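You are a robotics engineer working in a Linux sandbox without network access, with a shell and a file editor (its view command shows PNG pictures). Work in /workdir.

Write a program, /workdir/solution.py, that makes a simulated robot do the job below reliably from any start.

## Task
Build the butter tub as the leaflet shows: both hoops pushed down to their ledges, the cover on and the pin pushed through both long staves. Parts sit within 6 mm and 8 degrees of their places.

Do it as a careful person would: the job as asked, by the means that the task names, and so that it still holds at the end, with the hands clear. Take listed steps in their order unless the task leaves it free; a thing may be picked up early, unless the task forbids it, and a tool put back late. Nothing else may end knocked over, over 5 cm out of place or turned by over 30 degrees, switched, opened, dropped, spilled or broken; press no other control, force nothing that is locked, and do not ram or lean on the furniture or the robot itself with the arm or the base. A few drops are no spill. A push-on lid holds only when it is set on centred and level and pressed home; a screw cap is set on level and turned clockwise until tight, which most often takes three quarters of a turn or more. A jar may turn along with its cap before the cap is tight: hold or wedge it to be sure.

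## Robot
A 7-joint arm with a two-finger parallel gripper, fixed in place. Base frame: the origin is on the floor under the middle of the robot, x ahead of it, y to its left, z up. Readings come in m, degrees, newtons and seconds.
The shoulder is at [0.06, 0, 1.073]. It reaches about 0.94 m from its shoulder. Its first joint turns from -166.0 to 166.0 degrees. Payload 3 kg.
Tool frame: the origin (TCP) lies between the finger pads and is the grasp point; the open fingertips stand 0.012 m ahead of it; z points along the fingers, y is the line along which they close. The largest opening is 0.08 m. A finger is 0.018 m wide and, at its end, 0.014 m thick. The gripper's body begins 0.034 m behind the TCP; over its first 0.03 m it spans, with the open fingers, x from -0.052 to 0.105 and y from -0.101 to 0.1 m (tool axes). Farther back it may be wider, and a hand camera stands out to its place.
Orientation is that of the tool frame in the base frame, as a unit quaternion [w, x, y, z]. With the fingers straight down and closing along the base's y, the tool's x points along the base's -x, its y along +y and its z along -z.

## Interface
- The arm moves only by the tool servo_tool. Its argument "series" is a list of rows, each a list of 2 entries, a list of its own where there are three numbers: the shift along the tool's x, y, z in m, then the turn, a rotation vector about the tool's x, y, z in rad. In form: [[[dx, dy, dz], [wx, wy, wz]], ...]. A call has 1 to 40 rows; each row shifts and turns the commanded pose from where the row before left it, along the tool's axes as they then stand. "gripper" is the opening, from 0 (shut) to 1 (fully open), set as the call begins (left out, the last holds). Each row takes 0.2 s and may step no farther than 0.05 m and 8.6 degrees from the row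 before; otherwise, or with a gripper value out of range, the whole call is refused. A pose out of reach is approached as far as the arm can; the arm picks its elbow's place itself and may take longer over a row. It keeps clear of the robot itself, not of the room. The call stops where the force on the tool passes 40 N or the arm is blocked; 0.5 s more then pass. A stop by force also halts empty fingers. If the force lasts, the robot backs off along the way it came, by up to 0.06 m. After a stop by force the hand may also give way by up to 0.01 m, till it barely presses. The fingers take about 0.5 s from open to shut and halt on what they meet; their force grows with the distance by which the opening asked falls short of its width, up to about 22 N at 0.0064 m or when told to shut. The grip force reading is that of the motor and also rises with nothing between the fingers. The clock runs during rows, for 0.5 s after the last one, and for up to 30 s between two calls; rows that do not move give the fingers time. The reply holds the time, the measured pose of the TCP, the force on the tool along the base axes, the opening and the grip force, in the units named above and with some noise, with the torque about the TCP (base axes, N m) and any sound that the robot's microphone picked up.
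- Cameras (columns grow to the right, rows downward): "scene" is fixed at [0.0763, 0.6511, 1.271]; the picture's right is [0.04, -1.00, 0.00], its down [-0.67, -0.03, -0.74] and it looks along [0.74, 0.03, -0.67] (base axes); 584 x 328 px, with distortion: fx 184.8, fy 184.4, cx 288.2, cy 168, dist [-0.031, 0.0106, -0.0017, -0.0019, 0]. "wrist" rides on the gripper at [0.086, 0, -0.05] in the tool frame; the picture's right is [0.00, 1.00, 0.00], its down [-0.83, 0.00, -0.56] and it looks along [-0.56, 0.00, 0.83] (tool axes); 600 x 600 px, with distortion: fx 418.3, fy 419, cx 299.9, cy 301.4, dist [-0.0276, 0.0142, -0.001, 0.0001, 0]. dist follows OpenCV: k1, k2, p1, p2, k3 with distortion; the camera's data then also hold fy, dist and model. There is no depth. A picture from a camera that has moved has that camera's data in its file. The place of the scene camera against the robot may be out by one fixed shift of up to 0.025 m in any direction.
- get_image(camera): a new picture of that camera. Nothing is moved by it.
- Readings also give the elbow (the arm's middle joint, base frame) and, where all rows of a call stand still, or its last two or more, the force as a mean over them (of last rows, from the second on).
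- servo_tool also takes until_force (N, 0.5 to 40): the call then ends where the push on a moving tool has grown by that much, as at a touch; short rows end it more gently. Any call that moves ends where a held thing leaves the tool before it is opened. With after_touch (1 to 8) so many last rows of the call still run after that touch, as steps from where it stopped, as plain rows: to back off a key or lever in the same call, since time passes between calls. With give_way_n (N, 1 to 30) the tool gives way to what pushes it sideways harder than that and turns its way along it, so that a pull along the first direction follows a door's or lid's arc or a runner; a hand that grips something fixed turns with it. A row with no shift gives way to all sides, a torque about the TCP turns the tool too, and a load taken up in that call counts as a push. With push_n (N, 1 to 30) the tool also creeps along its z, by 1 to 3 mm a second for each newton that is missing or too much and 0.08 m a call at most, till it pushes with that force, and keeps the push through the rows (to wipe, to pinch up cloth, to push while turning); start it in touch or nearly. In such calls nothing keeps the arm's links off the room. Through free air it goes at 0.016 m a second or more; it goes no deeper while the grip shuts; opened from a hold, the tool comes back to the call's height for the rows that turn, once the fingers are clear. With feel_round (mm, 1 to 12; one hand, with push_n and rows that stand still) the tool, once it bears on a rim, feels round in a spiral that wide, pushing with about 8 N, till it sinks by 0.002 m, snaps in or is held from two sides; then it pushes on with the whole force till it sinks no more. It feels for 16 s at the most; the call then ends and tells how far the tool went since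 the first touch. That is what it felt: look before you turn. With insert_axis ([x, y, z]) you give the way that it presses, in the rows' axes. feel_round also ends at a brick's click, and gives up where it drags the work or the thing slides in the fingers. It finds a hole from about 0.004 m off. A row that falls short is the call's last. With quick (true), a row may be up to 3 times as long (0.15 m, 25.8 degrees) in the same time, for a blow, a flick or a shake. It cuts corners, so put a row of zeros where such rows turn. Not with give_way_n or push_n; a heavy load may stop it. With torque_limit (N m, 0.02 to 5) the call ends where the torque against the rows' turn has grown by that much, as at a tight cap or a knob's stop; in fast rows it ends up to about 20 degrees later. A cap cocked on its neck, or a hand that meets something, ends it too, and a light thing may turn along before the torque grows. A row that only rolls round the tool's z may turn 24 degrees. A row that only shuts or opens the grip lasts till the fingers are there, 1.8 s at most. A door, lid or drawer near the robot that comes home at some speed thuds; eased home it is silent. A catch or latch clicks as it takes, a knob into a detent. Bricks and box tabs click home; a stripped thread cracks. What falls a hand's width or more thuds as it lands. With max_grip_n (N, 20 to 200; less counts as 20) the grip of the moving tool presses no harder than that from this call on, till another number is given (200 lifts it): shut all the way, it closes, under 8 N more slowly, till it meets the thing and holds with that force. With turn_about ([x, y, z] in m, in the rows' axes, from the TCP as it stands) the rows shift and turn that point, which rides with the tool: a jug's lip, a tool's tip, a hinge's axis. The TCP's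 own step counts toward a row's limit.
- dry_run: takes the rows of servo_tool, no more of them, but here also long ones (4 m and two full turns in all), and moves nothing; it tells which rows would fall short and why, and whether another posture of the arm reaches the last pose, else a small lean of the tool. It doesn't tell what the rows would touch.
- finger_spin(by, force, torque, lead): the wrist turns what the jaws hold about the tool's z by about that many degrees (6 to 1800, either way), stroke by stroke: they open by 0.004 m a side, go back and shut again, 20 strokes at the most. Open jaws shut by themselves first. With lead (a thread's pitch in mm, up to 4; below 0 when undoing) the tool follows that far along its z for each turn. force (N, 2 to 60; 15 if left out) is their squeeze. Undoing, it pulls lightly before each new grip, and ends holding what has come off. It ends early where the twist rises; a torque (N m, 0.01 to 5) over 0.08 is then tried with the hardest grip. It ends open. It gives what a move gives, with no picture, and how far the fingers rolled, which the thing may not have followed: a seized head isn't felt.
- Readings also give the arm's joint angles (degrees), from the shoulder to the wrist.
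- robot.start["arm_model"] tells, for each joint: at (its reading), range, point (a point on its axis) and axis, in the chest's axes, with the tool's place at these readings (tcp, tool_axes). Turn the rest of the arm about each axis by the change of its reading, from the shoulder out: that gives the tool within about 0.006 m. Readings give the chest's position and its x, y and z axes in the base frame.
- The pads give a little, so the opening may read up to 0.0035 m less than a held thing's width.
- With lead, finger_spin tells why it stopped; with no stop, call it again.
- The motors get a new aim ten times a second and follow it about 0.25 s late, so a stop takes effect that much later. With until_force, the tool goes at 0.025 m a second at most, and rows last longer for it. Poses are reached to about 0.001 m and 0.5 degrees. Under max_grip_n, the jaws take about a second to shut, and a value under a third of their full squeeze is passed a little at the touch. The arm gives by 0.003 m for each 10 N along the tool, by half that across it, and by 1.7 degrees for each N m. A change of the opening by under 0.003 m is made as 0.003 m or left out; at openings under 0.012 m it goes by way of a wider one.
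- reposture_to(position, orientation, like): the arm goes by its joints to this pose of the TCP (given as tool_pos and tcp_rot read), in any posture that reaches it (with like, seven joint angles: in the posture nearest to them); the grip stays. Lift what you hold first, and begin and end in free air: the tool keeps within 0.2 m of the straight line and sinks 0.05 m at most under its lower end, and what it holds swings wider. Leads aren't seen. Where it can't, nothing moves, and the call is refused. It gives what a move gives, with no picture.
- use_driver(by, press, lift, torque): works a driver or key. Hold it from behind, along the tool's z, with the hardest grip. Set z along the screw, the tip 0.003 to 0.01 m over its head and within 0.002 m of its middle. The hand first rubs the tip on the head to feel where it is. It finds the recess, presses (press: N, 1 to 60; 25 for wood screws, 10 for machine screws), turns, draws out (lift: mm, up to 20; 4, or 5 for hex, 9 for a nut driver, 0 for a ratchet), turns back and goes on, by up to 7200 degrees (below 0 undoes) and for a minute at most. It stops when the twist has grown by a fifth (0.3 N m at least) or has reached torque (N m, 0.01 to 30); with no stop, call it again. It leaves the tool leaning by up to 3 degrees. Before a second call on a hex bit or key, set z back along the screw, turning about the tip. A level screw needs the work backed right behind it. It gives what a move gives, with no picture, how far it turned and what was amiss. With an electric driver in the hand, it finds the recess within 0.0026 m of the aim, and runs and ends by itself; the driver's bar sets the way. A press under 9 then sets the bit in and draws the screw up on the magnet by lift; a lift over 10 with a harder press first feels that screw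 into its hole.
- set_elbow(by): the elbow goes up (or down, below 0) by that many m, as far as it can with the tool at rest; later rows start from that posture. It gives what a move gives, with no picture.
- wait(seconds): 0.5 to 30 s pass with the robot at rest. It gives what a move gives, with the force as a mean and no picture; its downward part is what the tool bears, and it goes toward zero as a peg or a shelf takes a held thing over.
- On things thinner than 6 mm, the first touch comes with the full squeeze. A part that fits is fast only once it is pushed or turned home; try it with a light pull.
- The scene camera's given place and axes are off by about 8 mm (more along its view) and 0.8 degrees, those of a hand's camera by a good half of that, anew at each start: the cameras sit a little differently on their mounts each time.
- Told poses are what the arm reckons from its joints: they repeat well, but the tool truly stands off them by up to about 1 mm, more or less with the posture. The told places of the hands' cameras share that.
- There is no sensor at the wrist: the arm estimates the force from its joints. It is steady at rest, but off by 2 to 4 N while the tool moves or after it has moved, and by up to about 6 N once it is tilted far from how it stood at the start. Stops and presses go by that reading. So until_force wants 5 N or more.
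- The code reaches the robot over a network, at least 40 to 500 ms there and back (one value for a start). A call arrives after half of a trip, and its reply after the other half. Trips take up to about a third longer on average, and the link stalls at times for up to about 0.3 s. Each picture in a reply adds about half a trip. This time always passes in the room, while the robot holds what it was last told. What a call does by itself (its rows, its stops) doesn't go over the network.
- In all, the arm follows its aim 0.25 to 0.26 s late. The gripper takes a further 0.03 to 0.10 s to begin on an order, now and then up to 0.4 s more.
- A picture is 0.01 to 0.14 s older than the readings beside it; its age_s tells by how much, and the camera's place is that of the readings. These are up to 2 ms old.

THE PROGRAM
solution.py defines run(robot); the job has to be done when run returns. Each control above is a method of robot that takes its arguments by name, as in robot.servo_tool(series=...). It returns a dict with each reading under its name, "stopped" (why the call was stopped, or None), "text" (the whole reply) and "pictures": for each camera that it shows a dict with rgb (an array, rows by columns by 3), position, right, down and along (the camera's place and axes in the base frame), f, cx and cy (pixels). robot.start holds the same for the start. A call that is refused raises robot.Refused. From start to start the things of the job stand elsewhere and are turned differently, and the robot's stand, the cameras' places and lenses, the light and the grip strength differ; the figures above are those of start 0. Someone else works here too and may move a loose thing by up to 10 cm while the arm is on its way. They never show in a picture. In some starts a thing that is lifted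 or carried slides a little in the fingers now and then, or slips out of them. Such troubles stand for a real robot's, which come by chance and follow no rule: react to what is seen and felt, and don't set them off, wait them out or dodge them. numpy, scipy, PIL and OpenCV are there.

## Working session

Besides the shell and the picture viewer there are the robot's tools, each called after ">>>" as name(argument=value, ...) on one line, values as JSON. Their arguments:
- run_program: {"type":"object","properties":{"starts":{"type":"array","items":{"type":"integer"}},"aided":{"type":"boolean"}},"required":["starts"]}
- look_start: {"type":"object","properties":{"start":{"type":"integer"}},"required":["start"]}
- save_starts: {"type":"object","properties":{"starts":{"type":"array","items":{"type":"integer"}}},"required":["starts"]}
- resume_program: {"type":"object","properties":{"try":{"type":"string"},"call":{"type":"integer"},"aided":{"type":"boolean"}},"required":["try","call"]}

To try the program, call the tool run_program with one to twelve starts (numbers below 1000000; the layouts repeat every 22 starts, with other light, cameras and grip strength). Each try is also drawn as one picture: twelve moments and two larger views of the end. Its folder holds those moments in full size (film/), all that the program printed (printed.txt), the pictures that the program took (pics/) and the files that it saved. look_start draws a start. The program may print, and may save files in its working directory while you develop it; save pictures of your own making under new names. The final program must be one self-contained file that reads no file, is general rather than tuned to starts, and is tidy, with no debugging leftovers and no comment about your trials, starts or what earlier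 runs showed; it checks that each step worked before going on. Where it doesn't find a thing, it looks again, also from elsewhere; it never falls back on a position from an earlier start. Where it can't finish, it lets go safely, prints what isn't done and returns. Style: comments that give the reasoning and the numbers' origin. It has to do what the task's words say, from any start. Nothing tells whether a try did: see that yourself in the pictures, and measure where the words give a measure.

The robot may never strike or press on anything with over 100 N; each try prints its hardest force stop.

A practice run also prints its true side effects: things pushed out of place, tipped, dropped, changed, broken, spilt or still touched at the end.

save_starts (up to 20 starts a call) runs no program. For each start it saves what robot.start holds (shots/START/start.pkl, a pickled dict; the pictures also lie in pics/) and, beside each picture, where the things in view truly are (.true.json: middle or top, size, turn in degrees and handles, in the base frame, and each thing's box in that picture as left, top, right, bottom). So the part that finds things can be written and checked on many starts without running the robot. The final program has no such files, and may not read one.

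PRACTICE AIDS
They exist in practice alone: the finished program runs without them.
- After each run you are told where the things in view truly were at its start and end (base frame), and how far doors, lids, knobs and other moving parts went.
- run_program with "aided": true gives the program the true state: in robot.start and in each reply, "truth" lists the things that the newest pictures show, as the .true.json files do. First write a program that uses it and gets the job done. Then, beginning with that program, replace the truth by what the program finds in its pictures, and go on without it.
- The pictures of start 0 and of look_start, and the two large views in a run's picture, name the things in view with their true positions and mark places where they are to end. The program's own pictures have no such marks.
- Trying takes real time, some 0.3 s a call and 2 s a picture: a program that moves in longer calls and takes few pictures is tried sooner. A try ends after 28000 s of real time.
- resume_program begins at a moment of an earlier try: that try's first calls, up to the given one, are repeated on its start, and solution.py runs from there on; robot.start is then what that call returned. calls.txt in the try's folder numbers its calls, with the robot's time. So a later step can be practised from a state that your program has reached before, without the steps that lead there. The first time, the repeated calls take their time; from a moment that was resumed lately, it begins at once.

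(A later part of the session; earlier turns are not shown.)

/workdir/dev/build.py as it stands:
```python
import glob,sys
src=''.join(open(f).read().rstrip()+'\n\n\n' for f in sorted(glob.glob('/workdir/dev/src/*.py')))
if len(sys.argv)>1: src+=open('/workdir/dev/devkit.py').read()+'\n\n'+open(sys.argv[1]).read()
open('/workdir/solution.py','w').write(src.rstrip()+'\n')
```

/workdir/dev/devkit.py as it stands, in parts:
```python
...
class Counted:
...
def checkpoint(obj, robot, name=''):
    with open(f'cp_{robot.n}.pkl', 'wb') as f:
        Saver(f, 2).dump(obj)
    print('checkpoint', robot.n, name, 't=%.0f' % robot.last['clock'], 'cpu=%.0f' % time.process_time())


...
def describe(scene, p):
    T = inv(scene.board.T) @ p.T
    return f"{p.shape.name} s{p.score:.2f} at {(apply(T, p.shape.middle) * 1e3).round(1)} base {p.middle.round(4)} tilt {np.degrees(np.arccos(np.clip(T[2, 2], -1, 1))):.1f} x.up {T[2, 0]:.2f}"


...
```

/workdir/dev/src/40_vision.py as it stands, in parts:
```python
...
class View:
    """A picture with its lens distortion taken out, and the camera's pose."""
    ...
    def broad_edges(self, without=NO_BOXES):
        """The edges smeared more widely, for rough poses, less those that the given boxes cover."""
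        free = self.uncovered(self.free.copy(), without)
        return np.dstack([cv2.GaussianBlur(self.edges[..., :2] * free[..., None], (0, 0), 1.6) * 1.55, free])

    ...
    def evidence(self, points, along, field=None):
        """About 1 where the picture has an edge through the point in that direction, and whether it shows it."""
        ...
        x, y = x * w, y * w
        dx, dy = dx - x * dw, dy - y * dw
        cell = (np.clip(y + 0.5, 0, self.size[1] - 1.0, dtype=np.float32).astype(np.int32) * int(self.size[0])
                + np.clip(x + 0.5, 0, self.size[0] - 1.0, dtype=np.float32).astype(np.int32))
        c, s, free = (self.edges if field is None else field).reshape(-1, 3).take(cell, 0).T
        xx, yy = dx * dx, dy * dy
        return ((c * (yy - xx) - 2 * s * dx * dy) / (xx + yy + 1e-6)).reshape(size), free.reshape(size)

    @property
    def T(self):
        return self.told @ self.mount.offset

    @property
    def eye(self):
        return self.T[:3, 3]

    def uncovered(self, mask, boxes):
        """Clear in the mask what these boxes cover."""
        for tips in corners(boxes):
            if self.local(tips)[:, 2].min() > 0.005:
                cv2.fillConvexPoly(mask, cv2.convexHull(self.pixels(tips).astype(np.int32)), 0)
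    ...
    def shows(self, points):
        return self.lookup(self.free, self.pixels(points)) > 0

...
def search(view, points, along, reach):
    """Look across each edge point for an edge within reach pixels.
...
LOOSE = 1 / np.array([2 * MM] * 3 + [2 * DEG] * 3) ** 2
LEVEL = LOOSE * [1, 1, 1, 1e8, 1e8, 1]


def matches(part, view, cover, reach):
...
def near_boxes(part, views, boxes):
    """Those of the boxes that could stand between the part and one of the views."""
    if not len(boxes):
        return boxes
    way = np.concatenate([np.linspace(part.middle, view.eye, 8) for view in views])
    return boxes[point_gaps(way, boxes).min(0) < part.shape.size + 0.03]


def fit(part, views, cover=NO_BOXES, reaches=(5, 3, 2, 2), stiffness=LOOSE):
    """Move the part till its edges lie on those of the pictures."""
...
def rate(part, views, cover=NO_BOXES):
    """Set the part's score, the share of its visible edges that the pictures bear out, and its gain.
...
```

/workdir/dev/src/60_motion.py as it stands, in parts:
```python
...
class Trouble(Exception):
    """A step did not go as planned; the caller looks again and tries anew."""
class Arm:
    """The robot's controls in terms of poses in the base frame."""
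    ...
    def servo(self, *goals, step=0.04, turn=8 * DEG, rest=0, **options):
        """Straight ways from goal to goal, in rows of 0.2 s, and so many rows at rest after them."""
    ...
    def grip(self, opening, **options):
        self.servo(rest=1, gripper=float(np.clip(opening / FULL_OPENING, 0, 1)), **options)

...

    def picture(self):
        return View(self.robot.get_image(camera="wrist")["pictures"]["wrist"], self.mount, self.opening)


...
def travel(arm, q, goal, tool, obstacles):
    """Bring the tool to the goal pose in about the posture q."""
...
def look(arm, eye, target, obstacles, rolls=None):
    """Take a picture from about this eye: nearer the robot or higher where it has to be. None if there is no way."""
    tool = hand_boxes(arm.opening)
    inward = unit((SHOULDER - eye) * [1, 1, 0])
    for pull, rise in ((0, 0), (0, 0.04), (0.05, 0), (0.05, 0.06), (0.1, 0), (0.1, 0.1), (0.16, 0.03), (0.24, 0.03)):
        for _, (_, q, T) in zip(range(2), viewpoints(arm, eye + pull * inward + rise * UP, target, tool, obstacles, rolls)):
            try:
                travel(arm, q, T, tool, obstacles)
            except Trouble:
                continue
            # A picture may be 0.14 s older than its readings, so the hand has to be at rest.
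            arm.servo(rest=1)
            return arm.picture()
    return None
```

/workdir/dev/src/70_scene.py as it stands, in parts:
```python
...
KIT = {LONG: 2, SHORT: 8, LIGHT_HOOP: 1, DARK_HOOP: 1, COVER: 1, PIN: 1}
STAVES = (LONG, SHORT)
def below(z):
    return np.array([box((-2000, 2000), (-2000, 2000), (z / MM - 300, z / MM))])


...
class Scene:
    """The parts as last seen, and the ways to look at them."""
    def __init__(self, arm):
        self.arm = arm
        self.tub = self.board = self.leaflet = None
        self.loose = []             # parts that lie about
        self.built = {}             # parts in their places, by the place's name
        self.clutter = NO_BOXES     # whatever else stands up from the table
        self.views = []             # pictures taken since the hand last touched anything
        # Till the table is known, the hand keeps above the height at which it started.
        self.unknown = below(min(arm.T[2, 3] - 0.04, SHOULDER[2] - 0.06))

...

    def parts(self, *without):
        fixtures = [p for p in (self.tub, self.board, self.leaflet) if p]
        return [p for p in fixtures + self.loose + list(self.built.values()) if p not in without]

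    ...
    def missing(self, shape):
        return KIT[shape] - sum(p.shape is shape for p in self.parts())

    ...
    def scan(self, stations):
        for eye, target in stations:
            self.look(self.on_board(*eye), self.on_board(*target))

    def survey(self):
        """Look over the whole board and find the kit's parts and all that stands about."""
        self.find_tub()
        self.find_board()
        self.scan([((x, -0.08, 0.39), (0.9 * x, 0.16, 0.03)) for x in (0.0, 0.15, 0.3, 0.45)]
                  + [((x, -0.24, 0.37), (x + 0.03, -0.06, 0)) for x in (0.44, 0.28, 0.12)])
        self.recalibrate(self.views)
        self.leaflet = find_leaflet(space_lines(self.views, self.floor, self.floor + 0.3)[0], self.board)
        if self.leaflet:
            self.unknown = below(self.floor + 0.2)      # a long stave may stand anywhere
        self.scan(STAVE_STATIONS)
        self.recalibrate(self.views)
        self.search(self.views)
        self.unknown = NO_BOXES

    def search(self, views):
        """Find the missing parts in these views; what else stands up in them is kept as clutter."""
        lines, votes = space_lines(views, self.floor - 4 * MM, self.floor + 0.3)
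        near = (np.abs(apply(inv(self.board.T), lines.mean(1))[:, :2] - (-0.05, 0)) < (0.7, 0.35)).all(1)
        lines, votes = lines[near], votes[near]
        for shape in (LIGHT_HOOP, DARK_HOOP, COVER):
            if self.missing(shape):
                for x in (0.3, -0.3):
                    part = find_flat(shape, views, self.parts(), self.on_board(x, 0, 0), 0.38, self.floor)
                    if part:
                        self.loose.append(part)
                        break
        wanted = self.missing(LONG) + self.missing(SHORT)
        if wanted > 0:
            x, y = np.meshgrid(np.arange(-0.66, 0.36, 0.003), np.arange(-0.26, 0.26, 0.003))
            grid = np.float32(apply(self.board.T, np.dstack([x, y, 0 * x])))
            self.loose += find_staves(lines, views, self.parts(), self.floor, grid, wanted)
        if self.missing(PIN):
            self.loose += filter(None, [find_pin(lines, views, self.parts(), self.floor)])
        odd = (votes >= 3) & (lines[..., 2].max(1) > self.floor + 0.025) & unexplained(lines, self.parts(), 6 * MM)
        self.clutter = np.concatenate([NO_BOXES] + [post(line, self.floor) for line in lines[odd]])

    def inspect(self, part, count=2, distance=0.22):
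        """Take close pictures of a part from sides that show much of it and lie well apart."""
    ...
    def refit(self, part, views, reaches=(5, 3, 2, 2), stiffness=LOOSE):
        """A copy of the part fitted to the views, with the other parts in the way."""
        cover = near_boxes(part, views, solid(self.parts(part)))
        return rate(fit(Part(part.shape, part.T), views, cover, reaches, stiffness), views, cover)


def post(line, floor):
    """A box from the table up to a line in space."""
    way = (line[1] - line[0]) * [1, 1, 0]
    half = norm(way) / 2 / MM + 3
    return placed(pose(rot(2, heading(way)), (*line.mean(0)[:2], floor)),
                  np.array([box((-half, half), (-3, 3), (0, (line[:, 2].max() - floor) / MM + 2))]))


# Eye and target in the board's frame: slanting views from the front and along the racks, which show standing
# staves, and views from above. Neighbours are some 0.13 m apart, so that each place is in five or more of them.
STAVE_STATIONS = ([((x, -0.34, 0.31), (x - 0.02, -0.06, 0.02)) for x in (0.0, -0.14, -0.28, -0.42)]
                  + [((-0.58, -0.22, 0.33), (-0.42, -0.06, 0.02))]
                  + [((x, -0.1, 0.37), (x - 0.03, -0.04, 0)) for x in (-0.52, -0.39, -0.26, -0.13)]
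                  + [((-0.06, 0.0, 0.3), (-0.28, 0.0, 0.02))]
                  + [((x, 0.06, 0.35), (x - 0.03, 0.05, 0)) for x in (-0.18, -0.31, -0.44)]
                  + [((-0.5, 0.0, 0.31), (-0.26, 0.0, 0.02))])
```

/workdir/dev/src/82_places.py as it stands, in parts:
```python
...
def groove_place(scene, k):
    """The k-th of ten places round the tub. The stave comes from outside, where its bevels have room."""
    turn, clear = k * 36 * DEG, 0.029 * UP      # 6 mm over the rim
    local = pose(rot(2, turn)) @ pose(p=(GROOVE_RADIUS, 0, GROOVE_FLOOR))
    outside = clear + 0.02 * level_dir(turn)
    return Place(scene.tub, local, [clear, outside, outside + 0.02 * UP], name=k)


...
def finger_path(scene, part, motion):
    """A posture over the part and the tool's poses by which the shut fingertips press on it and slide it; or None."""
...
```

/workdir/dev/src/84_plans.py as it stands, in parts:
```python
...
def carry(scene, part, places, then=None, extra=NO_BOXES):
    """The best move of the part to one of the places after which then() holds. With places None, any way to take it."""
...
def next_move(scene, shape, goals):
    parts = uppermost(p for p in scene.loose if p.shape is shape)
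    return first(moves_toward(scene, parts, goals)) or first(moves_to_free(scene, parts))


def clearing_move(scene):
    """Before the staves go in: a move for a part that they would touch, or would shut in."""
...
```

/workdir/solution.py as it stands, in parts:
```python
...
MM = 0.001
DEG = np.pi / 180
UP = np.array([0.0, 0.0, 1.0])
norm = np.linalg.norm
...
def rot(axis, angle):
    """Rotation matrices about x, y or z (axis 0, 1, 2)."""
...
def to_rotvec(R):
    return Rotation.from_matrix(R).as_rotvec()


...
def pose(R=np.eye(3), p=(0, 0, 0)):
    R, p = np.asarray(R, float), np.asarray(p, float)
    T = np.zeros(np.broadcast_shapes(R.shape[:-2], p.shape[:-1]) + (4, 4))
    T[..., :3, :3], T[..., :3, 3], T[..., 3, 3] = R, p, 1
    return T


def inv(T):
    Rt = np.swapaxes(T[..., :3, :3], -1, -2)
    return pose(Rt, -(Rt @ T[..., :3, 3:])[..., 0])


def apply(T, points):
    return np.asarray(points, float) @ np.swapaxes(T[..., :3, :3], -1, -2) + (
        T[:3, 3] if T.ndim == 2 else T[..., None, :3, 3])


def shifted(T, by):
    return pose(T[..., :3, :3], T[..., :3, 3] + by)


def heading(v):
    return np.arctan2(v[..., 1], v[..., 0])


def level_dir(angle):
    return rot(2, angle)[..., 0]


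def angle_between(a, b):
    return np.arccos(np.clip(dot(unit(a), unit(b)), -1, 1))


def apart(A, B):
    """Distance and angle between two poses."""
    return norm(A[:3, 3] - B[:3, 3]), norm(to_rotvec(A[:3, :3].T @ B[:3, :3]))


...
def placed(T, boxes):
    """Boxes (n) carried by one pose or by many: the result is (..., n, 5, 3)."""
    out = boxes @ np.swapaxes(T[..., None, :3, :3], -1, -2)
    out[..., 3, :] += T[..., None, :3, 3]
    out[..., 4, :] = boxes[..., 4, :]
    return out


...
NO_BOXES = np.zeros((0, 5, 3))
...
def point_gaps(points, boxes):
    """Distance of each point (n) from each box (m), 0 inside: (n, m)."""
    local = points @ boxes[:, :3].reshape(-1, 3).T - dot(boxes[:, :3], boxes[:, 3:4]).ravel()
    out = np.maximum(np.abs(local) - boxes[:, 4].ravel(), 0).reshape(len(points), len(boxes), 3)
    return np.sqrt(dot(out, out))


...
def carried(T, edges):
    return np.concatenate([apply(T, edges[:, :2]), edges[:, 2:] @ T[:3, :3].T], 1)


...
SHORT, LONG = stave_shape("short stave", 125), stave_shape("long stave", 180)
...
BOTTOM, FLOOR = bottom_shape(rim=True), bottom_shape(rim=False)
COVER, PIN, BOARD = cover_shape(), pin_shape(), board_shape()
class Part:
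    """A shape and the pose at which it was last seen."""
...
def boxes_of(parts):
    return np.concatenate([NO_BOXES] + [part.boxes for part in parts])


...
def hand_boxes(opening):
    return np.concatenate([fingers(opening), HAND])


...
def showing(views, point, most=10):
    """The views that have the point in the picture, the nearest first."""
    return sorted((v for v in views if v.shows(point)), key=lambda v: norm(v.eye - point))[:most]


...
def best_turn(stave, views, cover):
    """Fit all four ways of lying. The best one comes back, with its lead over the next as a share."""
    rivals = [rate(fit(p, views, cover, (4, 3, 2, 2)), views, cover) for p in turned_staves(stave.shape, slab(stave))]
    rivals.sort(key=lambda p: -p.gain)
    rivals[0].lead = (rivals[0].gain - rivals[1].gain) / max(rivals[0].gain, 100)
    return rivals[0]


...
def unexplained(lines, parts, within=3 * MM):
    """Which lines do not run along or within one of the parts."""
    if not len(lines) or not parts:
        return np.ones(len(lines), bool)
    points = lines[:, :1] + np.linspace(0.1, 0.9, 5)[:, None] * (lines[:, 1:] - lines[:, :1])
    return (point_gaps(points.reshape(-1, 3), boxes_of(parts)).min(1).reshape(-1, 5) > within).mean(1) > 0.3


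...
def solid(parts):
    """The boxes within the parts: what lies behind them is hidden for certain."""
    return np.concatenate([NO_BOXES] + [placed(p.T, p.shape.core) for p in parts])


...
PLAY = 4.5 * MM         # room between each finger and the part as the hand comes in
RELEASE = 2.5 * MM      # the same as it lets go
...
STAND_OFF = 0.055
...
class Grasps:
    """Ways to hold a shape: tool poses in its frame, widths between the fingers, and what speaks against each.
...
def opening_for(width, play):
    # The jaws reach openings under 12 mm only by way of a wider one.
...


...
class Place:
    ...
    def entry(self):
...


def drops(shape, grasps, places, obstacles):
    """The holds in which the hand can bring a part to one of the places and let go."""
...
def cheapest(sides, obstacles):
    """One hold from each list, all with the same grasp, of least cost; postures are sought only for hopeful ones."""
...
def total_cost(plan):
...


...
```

```bash
cd /workdir/dev; python3 - <<'EOF'
p='src/60_motion.py'; s=open(p).read()
s=s.replace("""    def picture(self):
        return View(""","""    def feel(self, *goals, force=7, step=0.005):
        \"\"\"Go gently till a touch; gives how far short of the last goal the tool has stopped.\"\"\"
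        self.servo(*goals, step=step, until_force=force)
        return apart(self.T, goals[-1])[0]

    def picture(self):
        # A picture may be 0.14 s older than its readings, so the hand has to be at rest.
        self.servo(rest=1)
        return View(""")
s=s.replace("""            # A picture may be 0.14 s older than its readings, so the hand has to be at rest.
            arm.servo(rest=1)
            return arm.picture()""","""            return arm.picture()""")
open(p,'w').write(s)

p='src/70_scene.py'; s=open(p).read()
s=s.replace("""        self.clutter = NO_BOXES     # whatever else stands up from the table
""","""        self.strays = np.zeros((0, 2, 3))       # edges of whatever else stands up from the table
""")
s=s.replace("""    def parts(self, *without):""","""    @property
    def clutter(self):
        return np.concatenate([NO_BOXES] + [post(line, self.floor) for line in self.strays])

    def parts(self, *without):""")
s=s.replace("""        self.clutter = np.concatenate([NO_BOXES] + [post(line, self.floor) for line in lines[odd]])
""","""        unseen = sum(view.shows(self.strays.mean(1)) for view in views) < 4
        self.strays = np.concatenate([lines[odd], self.strays[unseen & unexplained(self.strays, self.parts(), 6 * MM)]])

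    def review(self, views):
        \"\"\"Bring the known parts up to date with these views, forget those that have gone, and seek the missing.\"\"\"
        self.refit_tub(showing(views, self.tub.middle, 5))
        for part in self.loose + list(self.built.values()):
            near = showing(views, part.middle, 6)
            if len(near) > 2 and not self.update(part, near, 0.36):
                self.forget(part)
        if any(self.missing(shape) for shape in KIT):
            self.search(views)

    def forget(self, part):
        self.loose = [p for p in self.loose if p is not part]
        self.built = {name: p for name, p in self.built.items() if p is not part}

    def look_round(self, point, wide=0.13):
        \"\"\"Look at a place from all sides, from above anything that may stand there now.\"\"\"
        self.views = []
        self.unknown = below(self.floor + 0.2)
        middle = np.r_[point[:2], self.floor + 0.02]
        start = heading(self.arm.T[:3, 3] - middle)
        for k in range(7):
            way = level_dir(start + k * 2 * np.pi / 7)
            self.look(middle + wide * way + 0.31 * UP, middle + 0.25 * wide * way)
        self.review(self.views)
        self.unknown = NO_BOXES

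    def look_everywhere(self):
        self.views = []
        self.unknown = below(self.floor + 0.2)
        self.scan(RIGHT_STATIONS + STAVE_STATIONS)
        self.review(self.views)
        self.unknown = NO_BOXES
""")
s=s.replace("""        self.scan([((x, -0.08, 0.39), (0.9 * x, 0.16, 0.03)) for x in (0.0, 0.15, 0.3, 0.45)]
                  + [((x, -0.24, 0.37), (x + 0.03, -0.06, 0)) for x in (0.44, 0.28, 0.12)])
""","""        self.scan(RIGHT_STATIONS)
""")
s=s.replace("""# Eye and target in the board's frame: slanting""","""# Eye and target in the board's frame. These show the leaflet's stand and what lies right of the tub.
RIGHT_STATIONS = ([((x, -0.08, 0.39), (0.9 * x, 0.16, 0.03)) for x in (0.0, 0.15, 0.3, 0.45)]
                  + [((x, -0.24, 0.37), (x + 0.03, -0.06, 0)) for x in (0.44, 0.28, 0.12)])
# Slanting""")
s=s.replace("""        return rate(fit(Part(part.shape, part.T), views, cover, reaches, stiffness), views, cover)
""","""        return rate(fit(Part(part.shape, part.T), views, cover, reaches, stiffness), views, cover)

    def update(self, part, views, least=0.42):
        \"\"\"Fit a part anew from where it was; False if the views do not bear it out there or close by.\"\"\"
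        cover = near_boxes(part, views, solid(self.parts(part)))

        def attempt(T, reaches):
            return rate(fit(Part(part.shape, T), views, cover, reaches), views, cover)

        fits = [attempt(part.T, (3, 2, 2)), attempt(part.T, (10, 7, 4, 3, 2, 2))]
        if max(f.score for f in fits) < 0.66:
            steps = [d * MM * axis for axis in part.T[:3, :3].T for d in (-7, 7)]
            steps += [d * MM * part.T[:3, 0 if part.shape is COVER else 2] for d in (-28, -16, 16, 28)]
            fits += [attempt(shifted(part.T, step), (8, 5, 3, 2, 2)) for step in steps]
        best = max(fits, key=lambda f: f.gain)
        if part.shape in STAVES and part in self.loose and len(views) > 1:
            turned = best_turn(best, views, cover)
            best = turned if turned.gain > 1.1 * best.gain else best
        if best.score > least:
            part.T, part.score = best.T, best.score
        # A part that the others hide cannot be said to have gone.
        return best.score > least or fits[0].shown < 60 * len(views)

    def refit_tub(self, views, cover=NO_BOXES):
        \"\"\"The tub slides on the board when it is nudged, and what is built on it goes along.\"\"\"
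        if not views:
            return 0.0
        cover = np.concatenate([cover, near_boxes(self.tub, views, boxes_of(self.loose + list(self.built.values())))])
        tub = rate(fit(Part(BOTTOM, self.tub.T), views, cover, (6, 4, 3, 2, 2), SLIDING), views, cover)
        if tub.score > 0.4:
            for part in self.built.values():
                part.T = tub.T @ inv(self.tub.T) @ part.T
            self.tub.T = tub.T
        return tub.score

    def check(self, part):
        \"\"\"Look closely at a part, unless that has just been done; if it has gone, look for it.\"\"\"
        close = [v for v in self.views if norm(v.eye - part.middle) < 0.28 and angle_between(v.T[:3, 2], part.middle - v.eye) < 15 * DEG]
        views = close if len(close) > 1 else self.inspect(part)
        if len(views) < 2 or not self.update(part, views):
            self.look_round(part.middle)
            raise Trouble(f"the {part.shape.name} was not where it had been seen")
        return views
""")
open(p,'w').write(s)
p='src/40_vision.py'; s=open(p).read()
s=s.replace("""LEVEL = LOOSE * [1, 1, 1, 1e8, 1e8, 1]
""","""LEVEL = LOOSE * [1, 1, 1, 1e8, 1e8, 1]
SLIDING = LOOSE * [1, 1, 1e8, 1e8, 1e8, 1]
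""")
open(p,'w').write(s)
EOF
cat > src/86_hand.py <<'EOF'
# ------------------------------------------------------------------ handling the parts


class Hand:
    """Takes, carries, sets down and slides parts. Each step is checked by touch or by sight."""

    def __init__(self, scene):
        self.scene, self.arm = scene, scene.arm
        self.part = self.grip = self.width = None       # what it holds, and that part's pose in the tool frame

    @property
    def boxes(self):
        held = placed(self.grip, self.part.shape.boxes) if self.part else NO_BOXES
        return np.concatenate([hand_boxes(self.arm.opening), held])

    def go(self, q, goal):
        travel(self.arm, q, goal, self.boxes, self.scene.obstacles(self.part))

    def glance(self, part, views):
        """A last look, for someone may have moved the part meanwhile. Gives the small motion by which its pose changed."""
        scene, view, before = self.scene, self.arm.picture(), part.T
        here = scene.refit(part, [view], (4, 3, 2))
        if here.shown > 150 and (here.score < 0.3 or norm(here.middle - part.middle) > 6 * MM):
            scene.views = []
            raise Trouble(f"the {part.shape.name} seems to have moved")
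        part.T = scene.refit(part, views + [view], (3, 2, 2)).T
        scene.views = []
        return part.T @ inv(before)

    def take(self, part, hold, views):
        arm = self.arm
        opening = opening_for(hold.width, PLAY)
        arm.grip(opening)
        goal = hold.T @ hold.grasp
        self.go(hold.q_empty, shifted(goal, hold.way))
        goal = self.glance(part, views) @ goal
        part.failed.append(inv(part.T) @ goal)
        # Where the bite is small, the fingertips go on till they feel what the part lies on.
        deeper = 2.5 * MM * hold.shallow
        arm.servo(shifted(goal, hold.way))
        if arm.feel(goal, shifted(goal, -deeper * UP)) < deeper + 2.5 * MM:
            arm.grip(0)
            if self.is_gripping(hold.width):
                self.part, self.grip, self.width = part, inv(arm.T) @ part.T, hold.width
                return self.lift(hold.laden[-1])
            arm.grip(opening)
        arm.feel(shifted(goal, hold.way), force=15)
        raise Trouble(f"the fingers did not get hold of the {part.shape.name}")

    def is_gripping(self, width):
        # The pads give by up to 3.5 mm.
        return max(width - 4.5 * MM, 0.35 * width) < self.arm.opening < width + 2.5 * MM

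    def lift(self, way):
        arm, start = self.arm, self.arm.T
        if arm.feel(shifted(start, 0.3 * way), force=14) > 4 * MM and self.is_gripping(self.width):
            arm.servo(start)
            self.let_go(-STAND_OFF * start[:3, 2])
            raise Trouble("the part is caught on something")
        arm.servo(shifted(start, way), step=0.015)
        self.measure()
        self.part.failed.pop()

    def measure(self):
        """See how the part sits in the fingers: it may have slid, or swung about the line between the pads."""
        arm, part, view = self.arm, self.part, self.arm.picture()
        if self.is_gripping(self.width):
            held = held_pose(part.shape, arm.T, self.grip, view)
            if held.score > 0.4:
                self.grip, part.T = inv(arm.T) @ held.T, held.T
            return view, held.score > 0.4
        self.part = None
        self.scene.forget(part)
        self.scene.look_round(arm.T[:3, 3], 0.16)
        raise Trouble(f"the {part.shape.name} slipped out of the fingers")

    def bring(self, places):
        """Carry the part to where the way into the best of the places begins; gives the hold and a view from there."""
        grasp = Grasps(inv(self.grip)[None], np.array([self.width]), np.zeros(1), np.zeros(1), np.zeros(1, bool))
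        obstacles = self.scene.obstacles(self.part)
        plan = cheapest([drops(self.part.shape, grasp, places, obstacles)], obstacles)
        if not plan:
            raise Trouble(f"held as it is, the {self.part.shape.name} cannot be put there")
        try:
            self.go(plan[0].q_laden, shifted(plan[0].T @ plan[0].grasp, plan[0].laden[-1]))
        finally:
            view, _ = self.measure()
        return plan[0], view

    def put(self, places):
        """Set the part down in one of the places, and let go once it is felt to rest there. Gives the place."""
        arm, scene, part = self.arm, self.scene, self.part
        hold, view = self.bring(places)
        place = hold.place
        local = inv(place.T) @ hold.T
        # If the foot catches on an edge, it tries a little to each side.
        for aside in ((0, 0), (0, 0), (1.5, 0), (-1.5, 0), (0, 1.5), (0, -1.5)):
            if place.frame is scene.tub and scene.refit_tub([view], part.boxes) < 0.25:
                raise Trouble("the tub is not where it was")
            goal = place.T @ pose(p=(*np.multiply(aside, MM), 0)) @ local @ inv(self.grip)
            way = [shifted(goal, offset) for offset in place.entry[::-1]]
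            arm.servo(way[0], step=0.015)
            arm.feel(*way[1:], shifted(goal, -4 * MM * UP), force=6, step=0.004)
            off = arm.T[:3, 3] - goal[:3, 3]
            if off[2] < 3.5 * MM and norm(off[:2]) < 3 * MM and self.is_gripping(self.width):
                part.T = arm.T @ self.grip
                self.let_go(hold.way)
                return place
            arm.feel(*[T for T in way[::-1] if T[2, 3] > arm.T[2, 3] - MM], force=15)
            view, _ = self.measure()
        raise Trouble(f"the {part.shape.name} does not go in")

    def let_go(self, way):
        self.arm.grip(opening_for(self.width, RELEASE))
        self.part = None
        self.arm.feel(shifted(self.arm.aim, way), force=15)

    def slide(self, move, views):
        """Press the shut fingertips on a lying part, whose pads grip better than wood on wood, and slide it."""
        arm, part = self.arm, move.part
        found = finger_path(self.scene, part, move.motion)
        if not found:
            raise Trouble(f"the fingers cannot get at the {part.shape.name} to slide it")
        q, path = found
        arm.grip(0)
        self.go(q, shifted(path[0], 0.04 * UP))
        self.glance(part, views)
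        arm.feel(shifted(path[0], -7 * MM * UP), force=6, step=0.004)
        height = arm.T[2, 3] - path[0, 2, 3]
        if abs(height) < 6 * MM:
            if move.sinks:
                arm.servo(rest=3, push_n=8)
                arm.servo(*shifted(path[1:], height * UP), step=0.003, turn=2 * DEG, push_n=8)
            else:
                # The arm gives by 3 mm for each 10 N, so this presses with about 8 N.
                arm.servo(shifted(path[0], (height - 2 * MM) * UP))
                arm.feel(*shifted(path[1:], (height - 2 * MM) * UP), force=15)
        arm.aim = arm.T
        done = norm((arm.T[:3, 3] - path[-1, :3, 3])[:2]) < 0.01
        part.T = move.end if done else pose(arm.T[:3, :3], np.r_[arm.T[:2, 3], path[0, 2, 3]]) @ inv(path[0]) @ part.T
        arm.servo(shifted(arm.T, 0.04 * UP))


def held_pose(shape, tool, grip, view):
    """The held part as fitted to one view, from its last grip and from ways in which it may have slipped."""
    def attempt(T, reaches):
        return rate(fit(Part(shape, T), [view], NO_BOXES, reaches, LOOSE / 4), [view])

    def slipped(angles, shifts):
        return [tool @ pose(rot(1, a * DEG), (x * MM, 0, z * MM)) @ grip for a, (x, z) in product(angles, shifts)]

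    fits = [attempt(tool @ grip, reaches) for reaches in ((4, 3, 2, 2), (12, 8, 5, 3, 2, 2))]
    if max(f.score for f in fits) < 0.72:
        guesses = slipped((-6, 6), [(0, 0)]) + slipped([0], [(-6, 0), (6, 0), (0, -6), (0, 6)])
        fits += [attempt(T, (12, 8, 5, 3, 2, 2)) for T in guesses]
    if max(f.score for f in fits) < 0.55:
        field = view.broad_edges()
        ticks = np.arange(-15, 16, 3)
        guesses = np.array(slipped(np.arange(-90, 91, 2.5), list(product(ticks, ticks))))
        i = np.flatnonzero(shape.crease)[::2]
        value, shown = view.evidence(apply(guesses, shape.points[i]), shape.along[i] @ np.swapaxes(guesses[:, :3, :3], 1, 2), field)
        merit = np.minimum(value, 1).sum(1) / (shown.sum(1) + 0.3 * len(i))
        fits += [attempt(T, (8, 5, 3, 2, 2)) for T in guesses[np.argsort(-merit)[:15]]]
    # The part has to lie between the pads.
    fits = [f for f in fits if point_gaps(tool[None, :3, 3], f.boxes).min() < 0.016]
    return max(fits, key=lambda f: f.gain, default=Part(shape, tool @ grip))
EOF
cat > src/90_job.py <<'EOF'
# ------------------------------------------------------------------ the job


class Job:
    def __init__(self, robot):
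        self.arm = Arm(robot)
        self.scene = Scene(self.arm)
        self.hand = Hand(self.scene)

    def make(self, move):
        """Make a planned move from what a close look shows. Gives the place that the part went to, if it was carried."""
        scene, hand, part = self.scene, self.hand, move.part
        views = scene.check(part)
        if move.plan is None:
            return hand.slide(move, views)
        place = move.plan[1].place
        move = carry(scene, part, [place])
        if not move:
            raise Trouble(f"seen closely, the {part.shape.name} cannot be taken as planned")
        hand.take(part, move.plan[0], views)
        return hand.put([place])

    def recover(self):
        """After a trouble, what the hand holds is put somewhere safe."""
        scene, hand = self.scene, self.hand
        for places in (stations, lying_places):
            try:
                if hand.part:
                    hand.put(places(scene, hand.part))
            except Trouble as trouble:
                print(trouble)

    def seat_stave(self, stave, place):
        """Look whether the stave stands in its place; if it does, it counts as built."""
        scene = self.scene
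        views = scene.inspect(stave)
        scene.refit_tub(views)
        seen_there = scene.update(stave, views)
        distance, angle = apart(stave.T, place.T)
        if not seen_there or distance > 5 * MM or angle > 7 * DEG:
            scene.look_round(scene.tub.middle)
            raise Trouble("the stave does not stand in its place")
        scene.loose.remove(stave)
        scene.built[place.name] = stave

    def next_stave(self):
        """One move toward the next stave of the leaflet: the two long ones, those at the back, those in front."""
        scene = self.scene
        empty = [k for k in (0, 5, 1, 2, 3, 4, 6, 7, 8, 9) if k not in scene.built]
        shape = SHORT if empty[0] % 5 else LONG
        goals = [groove_place(scene, k) for k in (empty[:1] if shape is SHORT else empty) if (k % 5 == 0) == (shape is LONG)]
        move = (not scene.built and clearing_move(scene)) or next_move(scene, shape, goals)
        if not move:
            scene.look_everywhere()
            raise Trouble(f"no {shape.name} can be taken")
        place = self.make(move)
        if place in goals:
            self.seat_stave(move.part, place)
EOF
cat >> devkit.py <<'EOF'


def trace(robot):
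    """Log the main steps without any debugging in the program proper."""
    def t(): return '[%d t%.0f c%.0f]' % (robot.n, robot.last['clock'], time.process_time())
    def loc(scene, T, shape):
        m = apply(inv(scene.board.T) @ T, shape.middle) * 1e3
        return '(%.0f,%.0f,%.0f)' % tuple(m)
    def dT(A, B):
        D = inv(A) @ B
        return f"{(D[:3, 3] * 1e3).round(1)} {(to_rotvec(D[:3, :3]) / DEG).round(1)}"
    def wrap(cls, name, before=None, after=None):
        f = getattr(cls, name)
        def g(self, *a, **k):
            ctx = before(self, *a, **k) if before else None
            out = f(self, *a, **k)
            if after: after(self, ctx, out, *a, **k)
            return out
        setattr(cls, name, g)
    def b_make(job, move):
        pl = move.plan[1].place if move.plan else None
        print(t(), 'MOVE', move.part.shape.name, loc(job.scene, move.part.T, move.part.shape), 'up', move.part.T[2, :3].round(2), '->', 'slide' if pl is None else pl.name, loc(job.scene, move.end, move.part.shape), 'c%.1f' % total_cost(move.plan))
    wrap(Job, 'make', b_make)
    wrap(Hand, 'take', lambda h, p, hold, v: print('  take w%.0f' % (hold.width * 1e3), 'at', (hold.grasp[:3, 3] * 1e3).round(0), 'way', hold.grasp[:3, 2].round(2), 'down %.2f' % (hold.T @ hold.grasp)[2, 2], 'shallow' * int(hold.shallow)))
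    wrap(Arm, 'feel', None, lambda a, c, out, *g, **k: (a.stopped or out > 1.5e-3) and print('   feel short %.1f F' % (out * 1e3), a.force.round(1), str(a.stopped)[:50]))
    wrap(Hand, 'glance', None, lambda h, c, out, p, v: print('   glance', (apply(out, p.middle) - p.middle).round(4) * 1e3))
    wrap(Hand, 'measure', lambda h: h.grip, lambda h, c, out: print('   ' + t(), 'in hand gap %.1f' % (h.arm.opening * 1e3), out[1], dT(c, h.grip)))
    wrap(Scene, 'update', lambda s, p, *a: p.T, lambda s, c, out, p, v, *a: print('   update', p.shape.name, out, 's%.2f' % p.score, len(v), dT(c, p.T)))
    wrap(Scene, 'refit_tub', lambda s, *a: s.tub.T, lambda s, c, out, *a: print('   tub s%.2f' % out, dT(c, s.tub.T)))
    wrap(Scene, 'search', None, lambda s, c, out, v: print(t(), 'SEARCH', len(v), 'missing', {k.name: s.missing(k) for k in KIT if s.missing(k)}, 'strays', len(s.strays)))
    wrap(Job, 'seat_stave', None, lambda j, c, out, p, pl: print('  SEATED', pl.name, dT(pl.T, p.T)))
    g = globals(); hp = g['held_pose']
    def held(*a):
        out = hp(*a); print('   held s%.2f' % out.score, end=''); return out
    g['held_pose'] = held
EOF
cat > ex/e5.py <<'EOF'
def run(robot):
    robot = Counted(robot); trace(robot)
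    job = Job(robot); scene = job.scene
    scene.survey()
    for p in scene.loose: print(describe(scene, p))
    checkpoint(job, robot)
    troubles = 0
    for n in range(40):
        if len(scene.built) == 10 or troubles > 5: break
        try:
            job.next_stave()
        except Trouble as e:
            print('TROUBLE', e); troubles += 1
            job.recover()
        checkpoint(job, robot)
EOF
python3 build.py ex/e5.py; python3 -c "import ast;ast.parse(open('/workdir/solution.py').read())"
```

```text
(no output)
```

>>> run_program(starts=[113], aided=true)

```text
start 113: the program ran to its end; ended at 540 s after 414 calls; force stops 0; side effects: none; picture: runs/015_start113/film.png
truly, at the start (base frame, m): long stave middle [0.12, 0.554, 0.728], turned -74.0 degrees; short stave middle [0.595, 0.145, 0.736], turned 82.0 degrees; short stave middle [0.556, 0.49, 0.736], turned -47.0 degrees; short stave middle [0.513, 0.538, 0.792], turned -118.0 degrees; short stave middle [0.318, 0.474, 0.755], turned 45.0 degrees; long stave middle [0.235, 0.499, 0.756], turned 88.0 degrees; short stave middle [0.357, 0.427, 0.754], turned -139.0 degrees; short stave middle [0.508, 0.397, 0.792], turned -92.0 degrees; short stave middle [0.421, 0.641, 0.736], turned -131.0 degrees; short stave middle [0.28, 0.642, 0.73], turned -35.0 degrees; light hoop middle [0.735, 0.219, 0.738], turned -45.0 degrees; dark hoop middle [0.736, -0.011, 0.738], turned 34.0 degrees; tub cover middle [0.931, 0.09, 0.746], turned 139.0 degrees; locking pin middle [0.471, 0.222, 0.747], turned -45.0 degrees; stave board middle [0.559, 0.29, 0.736], turned -45.0 degrees; tub bottom middle [0.594, 0.325, 0.744], turned -45.0 degrees
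truly, at the end (base frame, m): long stave middle [0.55, 0.37, 0.825], turned 135.0 degrees; short stave middle [0.595, 0.145, 0.736], turned 82.0 degrees; short stave middle [0.62, 0.511, 0.729], turned -121.0 degrees; short stave middle [0.389, 0.34, 0.792], turned 135.0 degrees; short stave middle [0.318, 0.474, 0.755], turned 45.0 degrees; long stave middle [0.638, 0.281, 0.825], turned -45.0 degrees; short stave middle [0.357, 0.428, 0.753], turned -127.0 degrees; short stave middle [0.331, 0.593, 0.792], turned -45.0 degrees; short stave middle [0.421, 0.641, 0.736], turned -131.0 degrees; short stave middle [0.28, 0.642, 0.729], turned -35.0 degrees; light hoop middle [0.735, 0.219, 0.738], turned -45.0 degrees; tub cover middle [0.931, 0.09, 0.746], turned 139.0 degrees; locking pin middle [0.471, 0.222, 0.747], turned -45.0 degrees; stave board middle [0.559, 0.29, 0.736], turned -45.0 degrees; tub bottom middle [0.594, 0.325, 0.744], turned -45.0 degrees
4) up [ 0. -0.  1.] -> 1 (51,37,67) c0.9
   update short stave True s0.63 2 [-0.1  0.7 -1.7] [-0.2  0.1 -0.2]
  take w8 at [  4.   4. 126.] way [ 0.   -0.1  -0.99] down -0.99 
   glance [-0.2  0.1  0.1]
   held s0.78   [312 t417 c38] in hand gap 6.8 True [-0.6 -0.4  1.7] [ 0.3  0.6 -0.4]
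TROUBLE held as it is, the short stave cannot be put there
   held s0.77   [315 t419 c38] in hand gap 6.8 True [-0.1 -0.2 -0.6] [-0.2 -0.1 -0. ]
   feel short 5.6 F [0.5 1.  1.7] stopped in row 13: the force on the tool changed b
checkpoint 319  t=427 cpu=38
[319 t427 c38] MOVE short stave (-155,-134,64) up [ 0. -0.  1.] -> 1 (51,37,67) c0.9
   update short stave True s0.65 2 [-0.   0.2 -1.4] [-0.  -0.   0.6]
  take w8 at [  4.   4. 126.] way [ 0.   -0.1  -0.99] down -0.99 
   glance [-0.3  0.2  0.2]
   held s0.75   [338 t451 c39] in hand gap 6.8 True [-0.9 -0.5  3.1] [ 0.8  0.8 -0.5]
TROUBLE held as it is, the short stave cannot be put there
   held s0.75   [341 t453 c39] in hand gap 6.8 True [ 0.4 -0.3 -0.2] [-0.1 -0.1 -0.1]
   feel short 7.2 F [0. 0. 1.] stopped in row 13: the force on the tool changed b
checkpoint 345  t=460 cpu=39
[345 t460 c39] MOVE short stave (-155,-135,66) up [-0.  0.  1.] -> 1 (51,37,67) c0.9
   update short stave True s0.74 2 [ 0.1  1.  -3.1] [-0.2 -0.1  0.5]
  take w8 at [  4.   4. 126.] way [ 0.   -0.1  -0.99] down -0.99 
   glance [-0.4  0.2  0.2]
   held s0.77   [364 t485 c39] in hand gap 6.8 True [-0.7 -0.4  0.3] [ 0.1  0.7 -1.1]
TROUBLE held as it is, the short stave cannot be put there
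   held s0.77   [367 t486 c40] in hand gap 6.8 True [ 0.  -0.   0.1] [ 0.   0.  -0.1]
   feel short 4.7 F [ 0.  -0.4  1.5] stopped in row 13: the force on the tool changed b
checkpoint 371  t=494 cpu=40
[371 t494 c40] MOVE short stave (-155,-134,63) up [-0.  0.  1.] -> 1 (51,37,67) c0.9
   update short stave True s0.73 2 [-0.6  1.4 -0.4] [-0.1 -0.2  0. ]
  take w8 at [  4.   4. 126.] way [ 0.   -0.1  -0.99] down -0.99 
   glance [-0.1  0.2  0.1]
   feel short 0.3 F [ 0.9  0.8 -2.2] stopped in row 4: the held thing left the tool; th
   tub s0.71 [-0.1  0.2  0. ] [ 0.  0. -0.]
   update short stave True s0.84 6 [ 0.4  0.1 -0.5] [-0.1 -0.4 -0.1]
   update short stave True s0.81 4 [ 0.1 -0.6 -0.5] [0.1 0.2 3. ]
   update pin True s0.77 6 [0.1 0.7 0.2] [0.  0.  1.2]
   update long stave True s0.65 6 [3.6 0.8 1.5] [ 0.2 -1.1 -0.1]
[414 t540 c44] SEARCH 7 missing {'cover': 1} strays 5
TROUBLE the short stave slipped out of the fingers
checkpoint 414  t=540 cpu=44
```

```bash
cd /workdir; grep -v '^checkpoint' runs/015_start113/printed.txt | sed -n 13,110p | cut -c1-150
```

```text
short stave s0.57 at [-208.1   93.1   62.5] base [0.5124 0.5394 0.792 ] tilt 0.1 x.up -0.00
pin s0.72 at [ -14.4 -159.9   16.6] base [0.4708 0.2235 0.746 ] tilt 90.0 x.up 0.01
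[88 t87 c29] MOVE short stave (-112,-10,63) up [-0. -0.  1.] -> None (-375,5,63) c1.4
   update short stave True s0.67 2 [ 0.6  0.2 -0.2] [ 0.1 -0.2  0.3]
  take w8 at [  4.   0. 116.] way [ 0.  0. -1.] down -1.00 
   glance [ 0.  -0.2  0.2]
   held s0.77   [105 t130 c29] in hand gap 7.2 True [-0.3  0.4 -0.3] [-0.1  0.2 -0.4]
   held s0.78   [108 t133 c29] in hand gap 7.2 True [-0.2  0.4 -0.5] [0.  0.  0.2]
   feel short 3.5 F [ 0.3 -0.7  0.8] stopped in row 13: the force on the tool changed b
[112 t142 c30] MOVE short stave (-144,89,6) up [-0.99 -0.09 -0.07] -> slide (-113,163,-4) cinf
   update short stave True s0.88 2 [-0.2 -0.3 -0.3] [-0.  -0.1  0.7]
   glance [-0.  -0.1  0. ]
   feel short 7.4 F [ 0.5 -1.   1.2] stopped in row 12: the force on the tool changed b
[129 t170 c31] MOVE long stave (-377,-131,25) up [-1.   -0.04 -0.02] -> 5 (-63,0,95) c0.8
   update long stave True s0.84 2 [-0.5  0.2  0.2] [-0.  -0.1  0.3]
  take w38 at [  5.   0. 136.] way [ 0.98  0.   -0.17] down -0.98 
   glance [-0.   0.1  0.1]
   held s0.74   [149 t195 c32] in hand gap 37.1 True [ 0.5  1.1 -3.1] [ 1.  -0.   0.3]
   held s0.75   [154 t201 c32] in hand gap 37.1 True [ 0.3 -0.6 -0.5] [-0.2 -0.1  0.1]
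   tub s0.00 [0. 0. 0.] [0. 0. 0.]
TROUBLE the tub is not where it was
   held s0.73   [157 t204 c32] in hand gap 37.1 True [-0.2  0.3  0.4] [-0.  -0.1  0. ]
   feel short 2.1 F [0.9 0.1 2.6] stopped in row 13: the force on the tool changed b
[161 t212 c33] MOVE long stave (-155,-135,88) up [-0. -0.  1.] -> 0 (63,0,95) c0.1
   update long stave True s0.62 2 [0.5 0.5 1.2] [ 0.2 -0.7 -1.4]
  take w8 at [  4.   0. 171.] way [ 0.  0. -1.] down -1.00 
   glance [-0.7  0.4  0.6]
   held s0.76   [182 t239 c34] in hand gap 7.2 True [-1.  -0.6  3.2] [ 0.8  0.3 -0.3]
   held s0.80   [186 t246 c34] in hand gap 7.2 True [-0.9  1.2 -1.3] [-0.4  0.1 -0.1]
   tub s0.67 [0.2 0.1 0. ] [ 0.   0.  -0.1]
   feel short 6.2 F [-0.3 -0.1  2.2] stopped in row 20: the force on the tool changed b
   tub s0.68 [ 0.4 -0.5 -0. ] [-0. -0.  0.]
   update long stave True s0.57 2 [-0.1  0.3 -0.8] [0.2 0.5 0.6]
  SEATED 0 [-0.3  0.4  1.4] [0.2 0.5 0.5]
[198 t263 c35] MOVE long stave (-497,-174,-2) up [-0.97  0.23 -0.07] -> None (-155,-135,90) c2.2
   update long stave True s0.76 2 [-0.1 -0.   0.4] [-0.  -0.6 -0.3]
  take w39 at [-0.  2. 86.] way [ 0.96 -0.22 -0.17] down -0.97 
   glance [ 0.3 -0.7 -1.1]
   held s0.76   [219 t291 c35] in hand gap 37.4 True [-0.2 -0.6  2.7] [-0.   0.   0.2]
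   held s0.74   [225 t299 c35] in hand gap 37.4 True [-0.1 -0.1 -0.4] [-0.1  0.   0.3]
   feel short 7.0 F [ 1.2 -0.6  2.3] stopped in row 13: the force on the tool changed b
[229 t307 c36] MOVE long stave (-155,-135,93) up [ 0. -0.  1.] -> 5 (-63,-0,95) c0.1
   update long stave True s0.73 2 [ 0.6 -0.1 -2.9] [ 0.1 -3.8 -0.1]
  take w8 at [  4.   0. 171.] way [ 0.  0. -1.] down -1.00 
   glance [ 0. -0.  0.]
   held s0.77   [250 t334 c36] in hand gap 7.2 True [-0.3 -0.9  2.9] [ 0.3  0.3 -0.2]
   held s0.79   [253 t336 c36] in hand gap 7.2 True [-0.  -0.  -0.4] [-0.  0. -0.]
   tub s0.77 [-0.2  0.4  0. ] [ 0.  0. -0.]
   feel short 7.0 F [-0.5  1.   1.7] stopped in row 20: the force on the tool changed b
   tub s0.65 [ 0.  -0.1  0. ] [-0.   0.   0.1]
   update long stave True s0.56 2 [-4.2  0.2 -4.5] [-0.1  1.2 -0.1]
  SEATED 5 [-4.2 -0.8 -1.6] [-0.2  1.1 -0.3]
[267 t357 c37] MOVE short stave (-208,93,62) up [-0. -0.  1.] -> 1 (51,37,67) c0.9
   update short stave True s0.55 2 [-0.   0.4  0. ] [-0.   0.1 -0.1]
  take w8 at [  4.   4. 126.] way [ 0.   -0.1  -0.99] down -0.99 
   glance [-0. -0. -0.]
   held s0.72   [284 t376 c37] in hand gap 6.8 True [-1.4 -0.3 -0.3] [ 0.1  0.6 -1. ]
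TROUBLE held as it is, the short stave cannot be put there
   held s0.80   [289 t385 c37] in hand gap 6.5 True [-1.5  0.5  1.7] [ 2.4  0.9 -0.2]
   feel short 5.9 F [ 0.8 -0.9  0.3] stopped in row 13: the force on the tool changed b
[293 t393 c38] MOVE short stave (-155,-135,64) up [ 0. -0.  1.] -> 1 (51,37,67) c0.9
   update short stave True s0.63 2 [-0.1  0.7 -1.7] [-0.2  0.1 -0.2]
  take w8 at [  4.   4. 126.] way [ 0.   -0.1  -0.99] down -0.99 
   glance [-0.2  0.1  0.1]
   held s0.78   [312 t417 c38] in hand gap 6.8 True [-0.6 -0.4  1.7] [ 0.3  0.6 -0.4]
TROUBLE held as it is, the short stave cannot be put there
   held s0.77   [315 t419 c38] in hand gap 6.8 True [-0.1 -0.2 -0.6] [-0.2 -0.1 -0. ]
   feel short 5.6 F [0.5 1.  1.7] stopped in row 13: the force on the tool changed b
[319 t427 c38] MOVE short stave (-155,-134,64) up [ 0. -0.  1.] -> 1 (51,37,67) c0.9
   update short stave True s0.65 2 [-0.   0.2 -1.4] [-0.  -0.   0.6]
  take w8 at [  4.   4. 126.] way [ 0.   -0.1  -0.99] down -0.99 
   glance [-0.3  0.2  0.2]
   held s0.75   [338 t451 c39] in hand gap 6.8 True [-0.9 -0.5  3.1] [ 0.8  0.8 -0.5]
TROUBLE held as it is, the short stave cannot be put there
   held s0.75   [341 t453 c39] in hand gap 6.8 True [ 0.4 -0.3 -0.2] [-0.1 -0.1 -0.1]
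   feel short 7.2 F [0. 0. 1.] stopped in row 13: the force on the tool changed b
[345 t460 c39] MOVE short stave (-155,-135,66) up [-0.  0.  1.] -> 1 (51,37,67) c0.9
   update short stave True s0.74 2 [ 0.1  1.  -3.1] [-0.2 -0.1  0.5]
  take w8 at [  4.   4. 126.] way [ 0.   -0.1  -0.99] down -0.99 
   glance [-0.4  0.2  0.2]
   held s0.77   [364 t485 c39] in hand gap 6.8 True [-0.7 -0.4  0.3] [ 0.1  0.7 -1.1]
TROUBLE held as it is, the short stave cannot be put there
   held s0.77   [367 t486 c40] in hand gap 6.8 True [ 0.  -0.   0.1] [ 0.   0.  -0.1]
   feel short 4.7 F [ 0.  -0.4  1.5] stopped in row 13: the force on the tool changed b
[371 t494 c40] MOVE short stave (-155,-134,63) up [-0.  0.  1.] -> 1 (51,37,67) c0.9
   update short stave True s0.73 2 [-0.6  1.4 -0.4] [-0.1 -0.2  0. ]
  take w8 at [  4.   4. 126.] way [ 0.   -0.1  -0.99] down -0.99 
   glance [-0.1  0.2  0.1]
   feel short 0.3 F [ 0.9  0.8 -2.2] stopped in row 4: the held thing left the tool; th
   tub s0.71 [-0.1  0.2  0. ] [ 0.  0. -0.]
   update short stave True s0.84 6 [ 0.4  0.1 -0.5] [-0.1 -0.4 -0.1]
   update short stave True s0.81 4 [ 0.1 -0.6 -0.5] [0.1 0.2 3. ]
   update pin True s0.77 6 [0.1 0.7 0.2] [0.  0.  1.2]
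   update long stave True s0.65 6 [3.6 0.8 1.5] [ 0.2 -1.1 -0.1]
[414 t540 c44] SEARCH 7 missing {'cover': 1} strays 5
TROUBLE the short stave slipped out of the fingers
```

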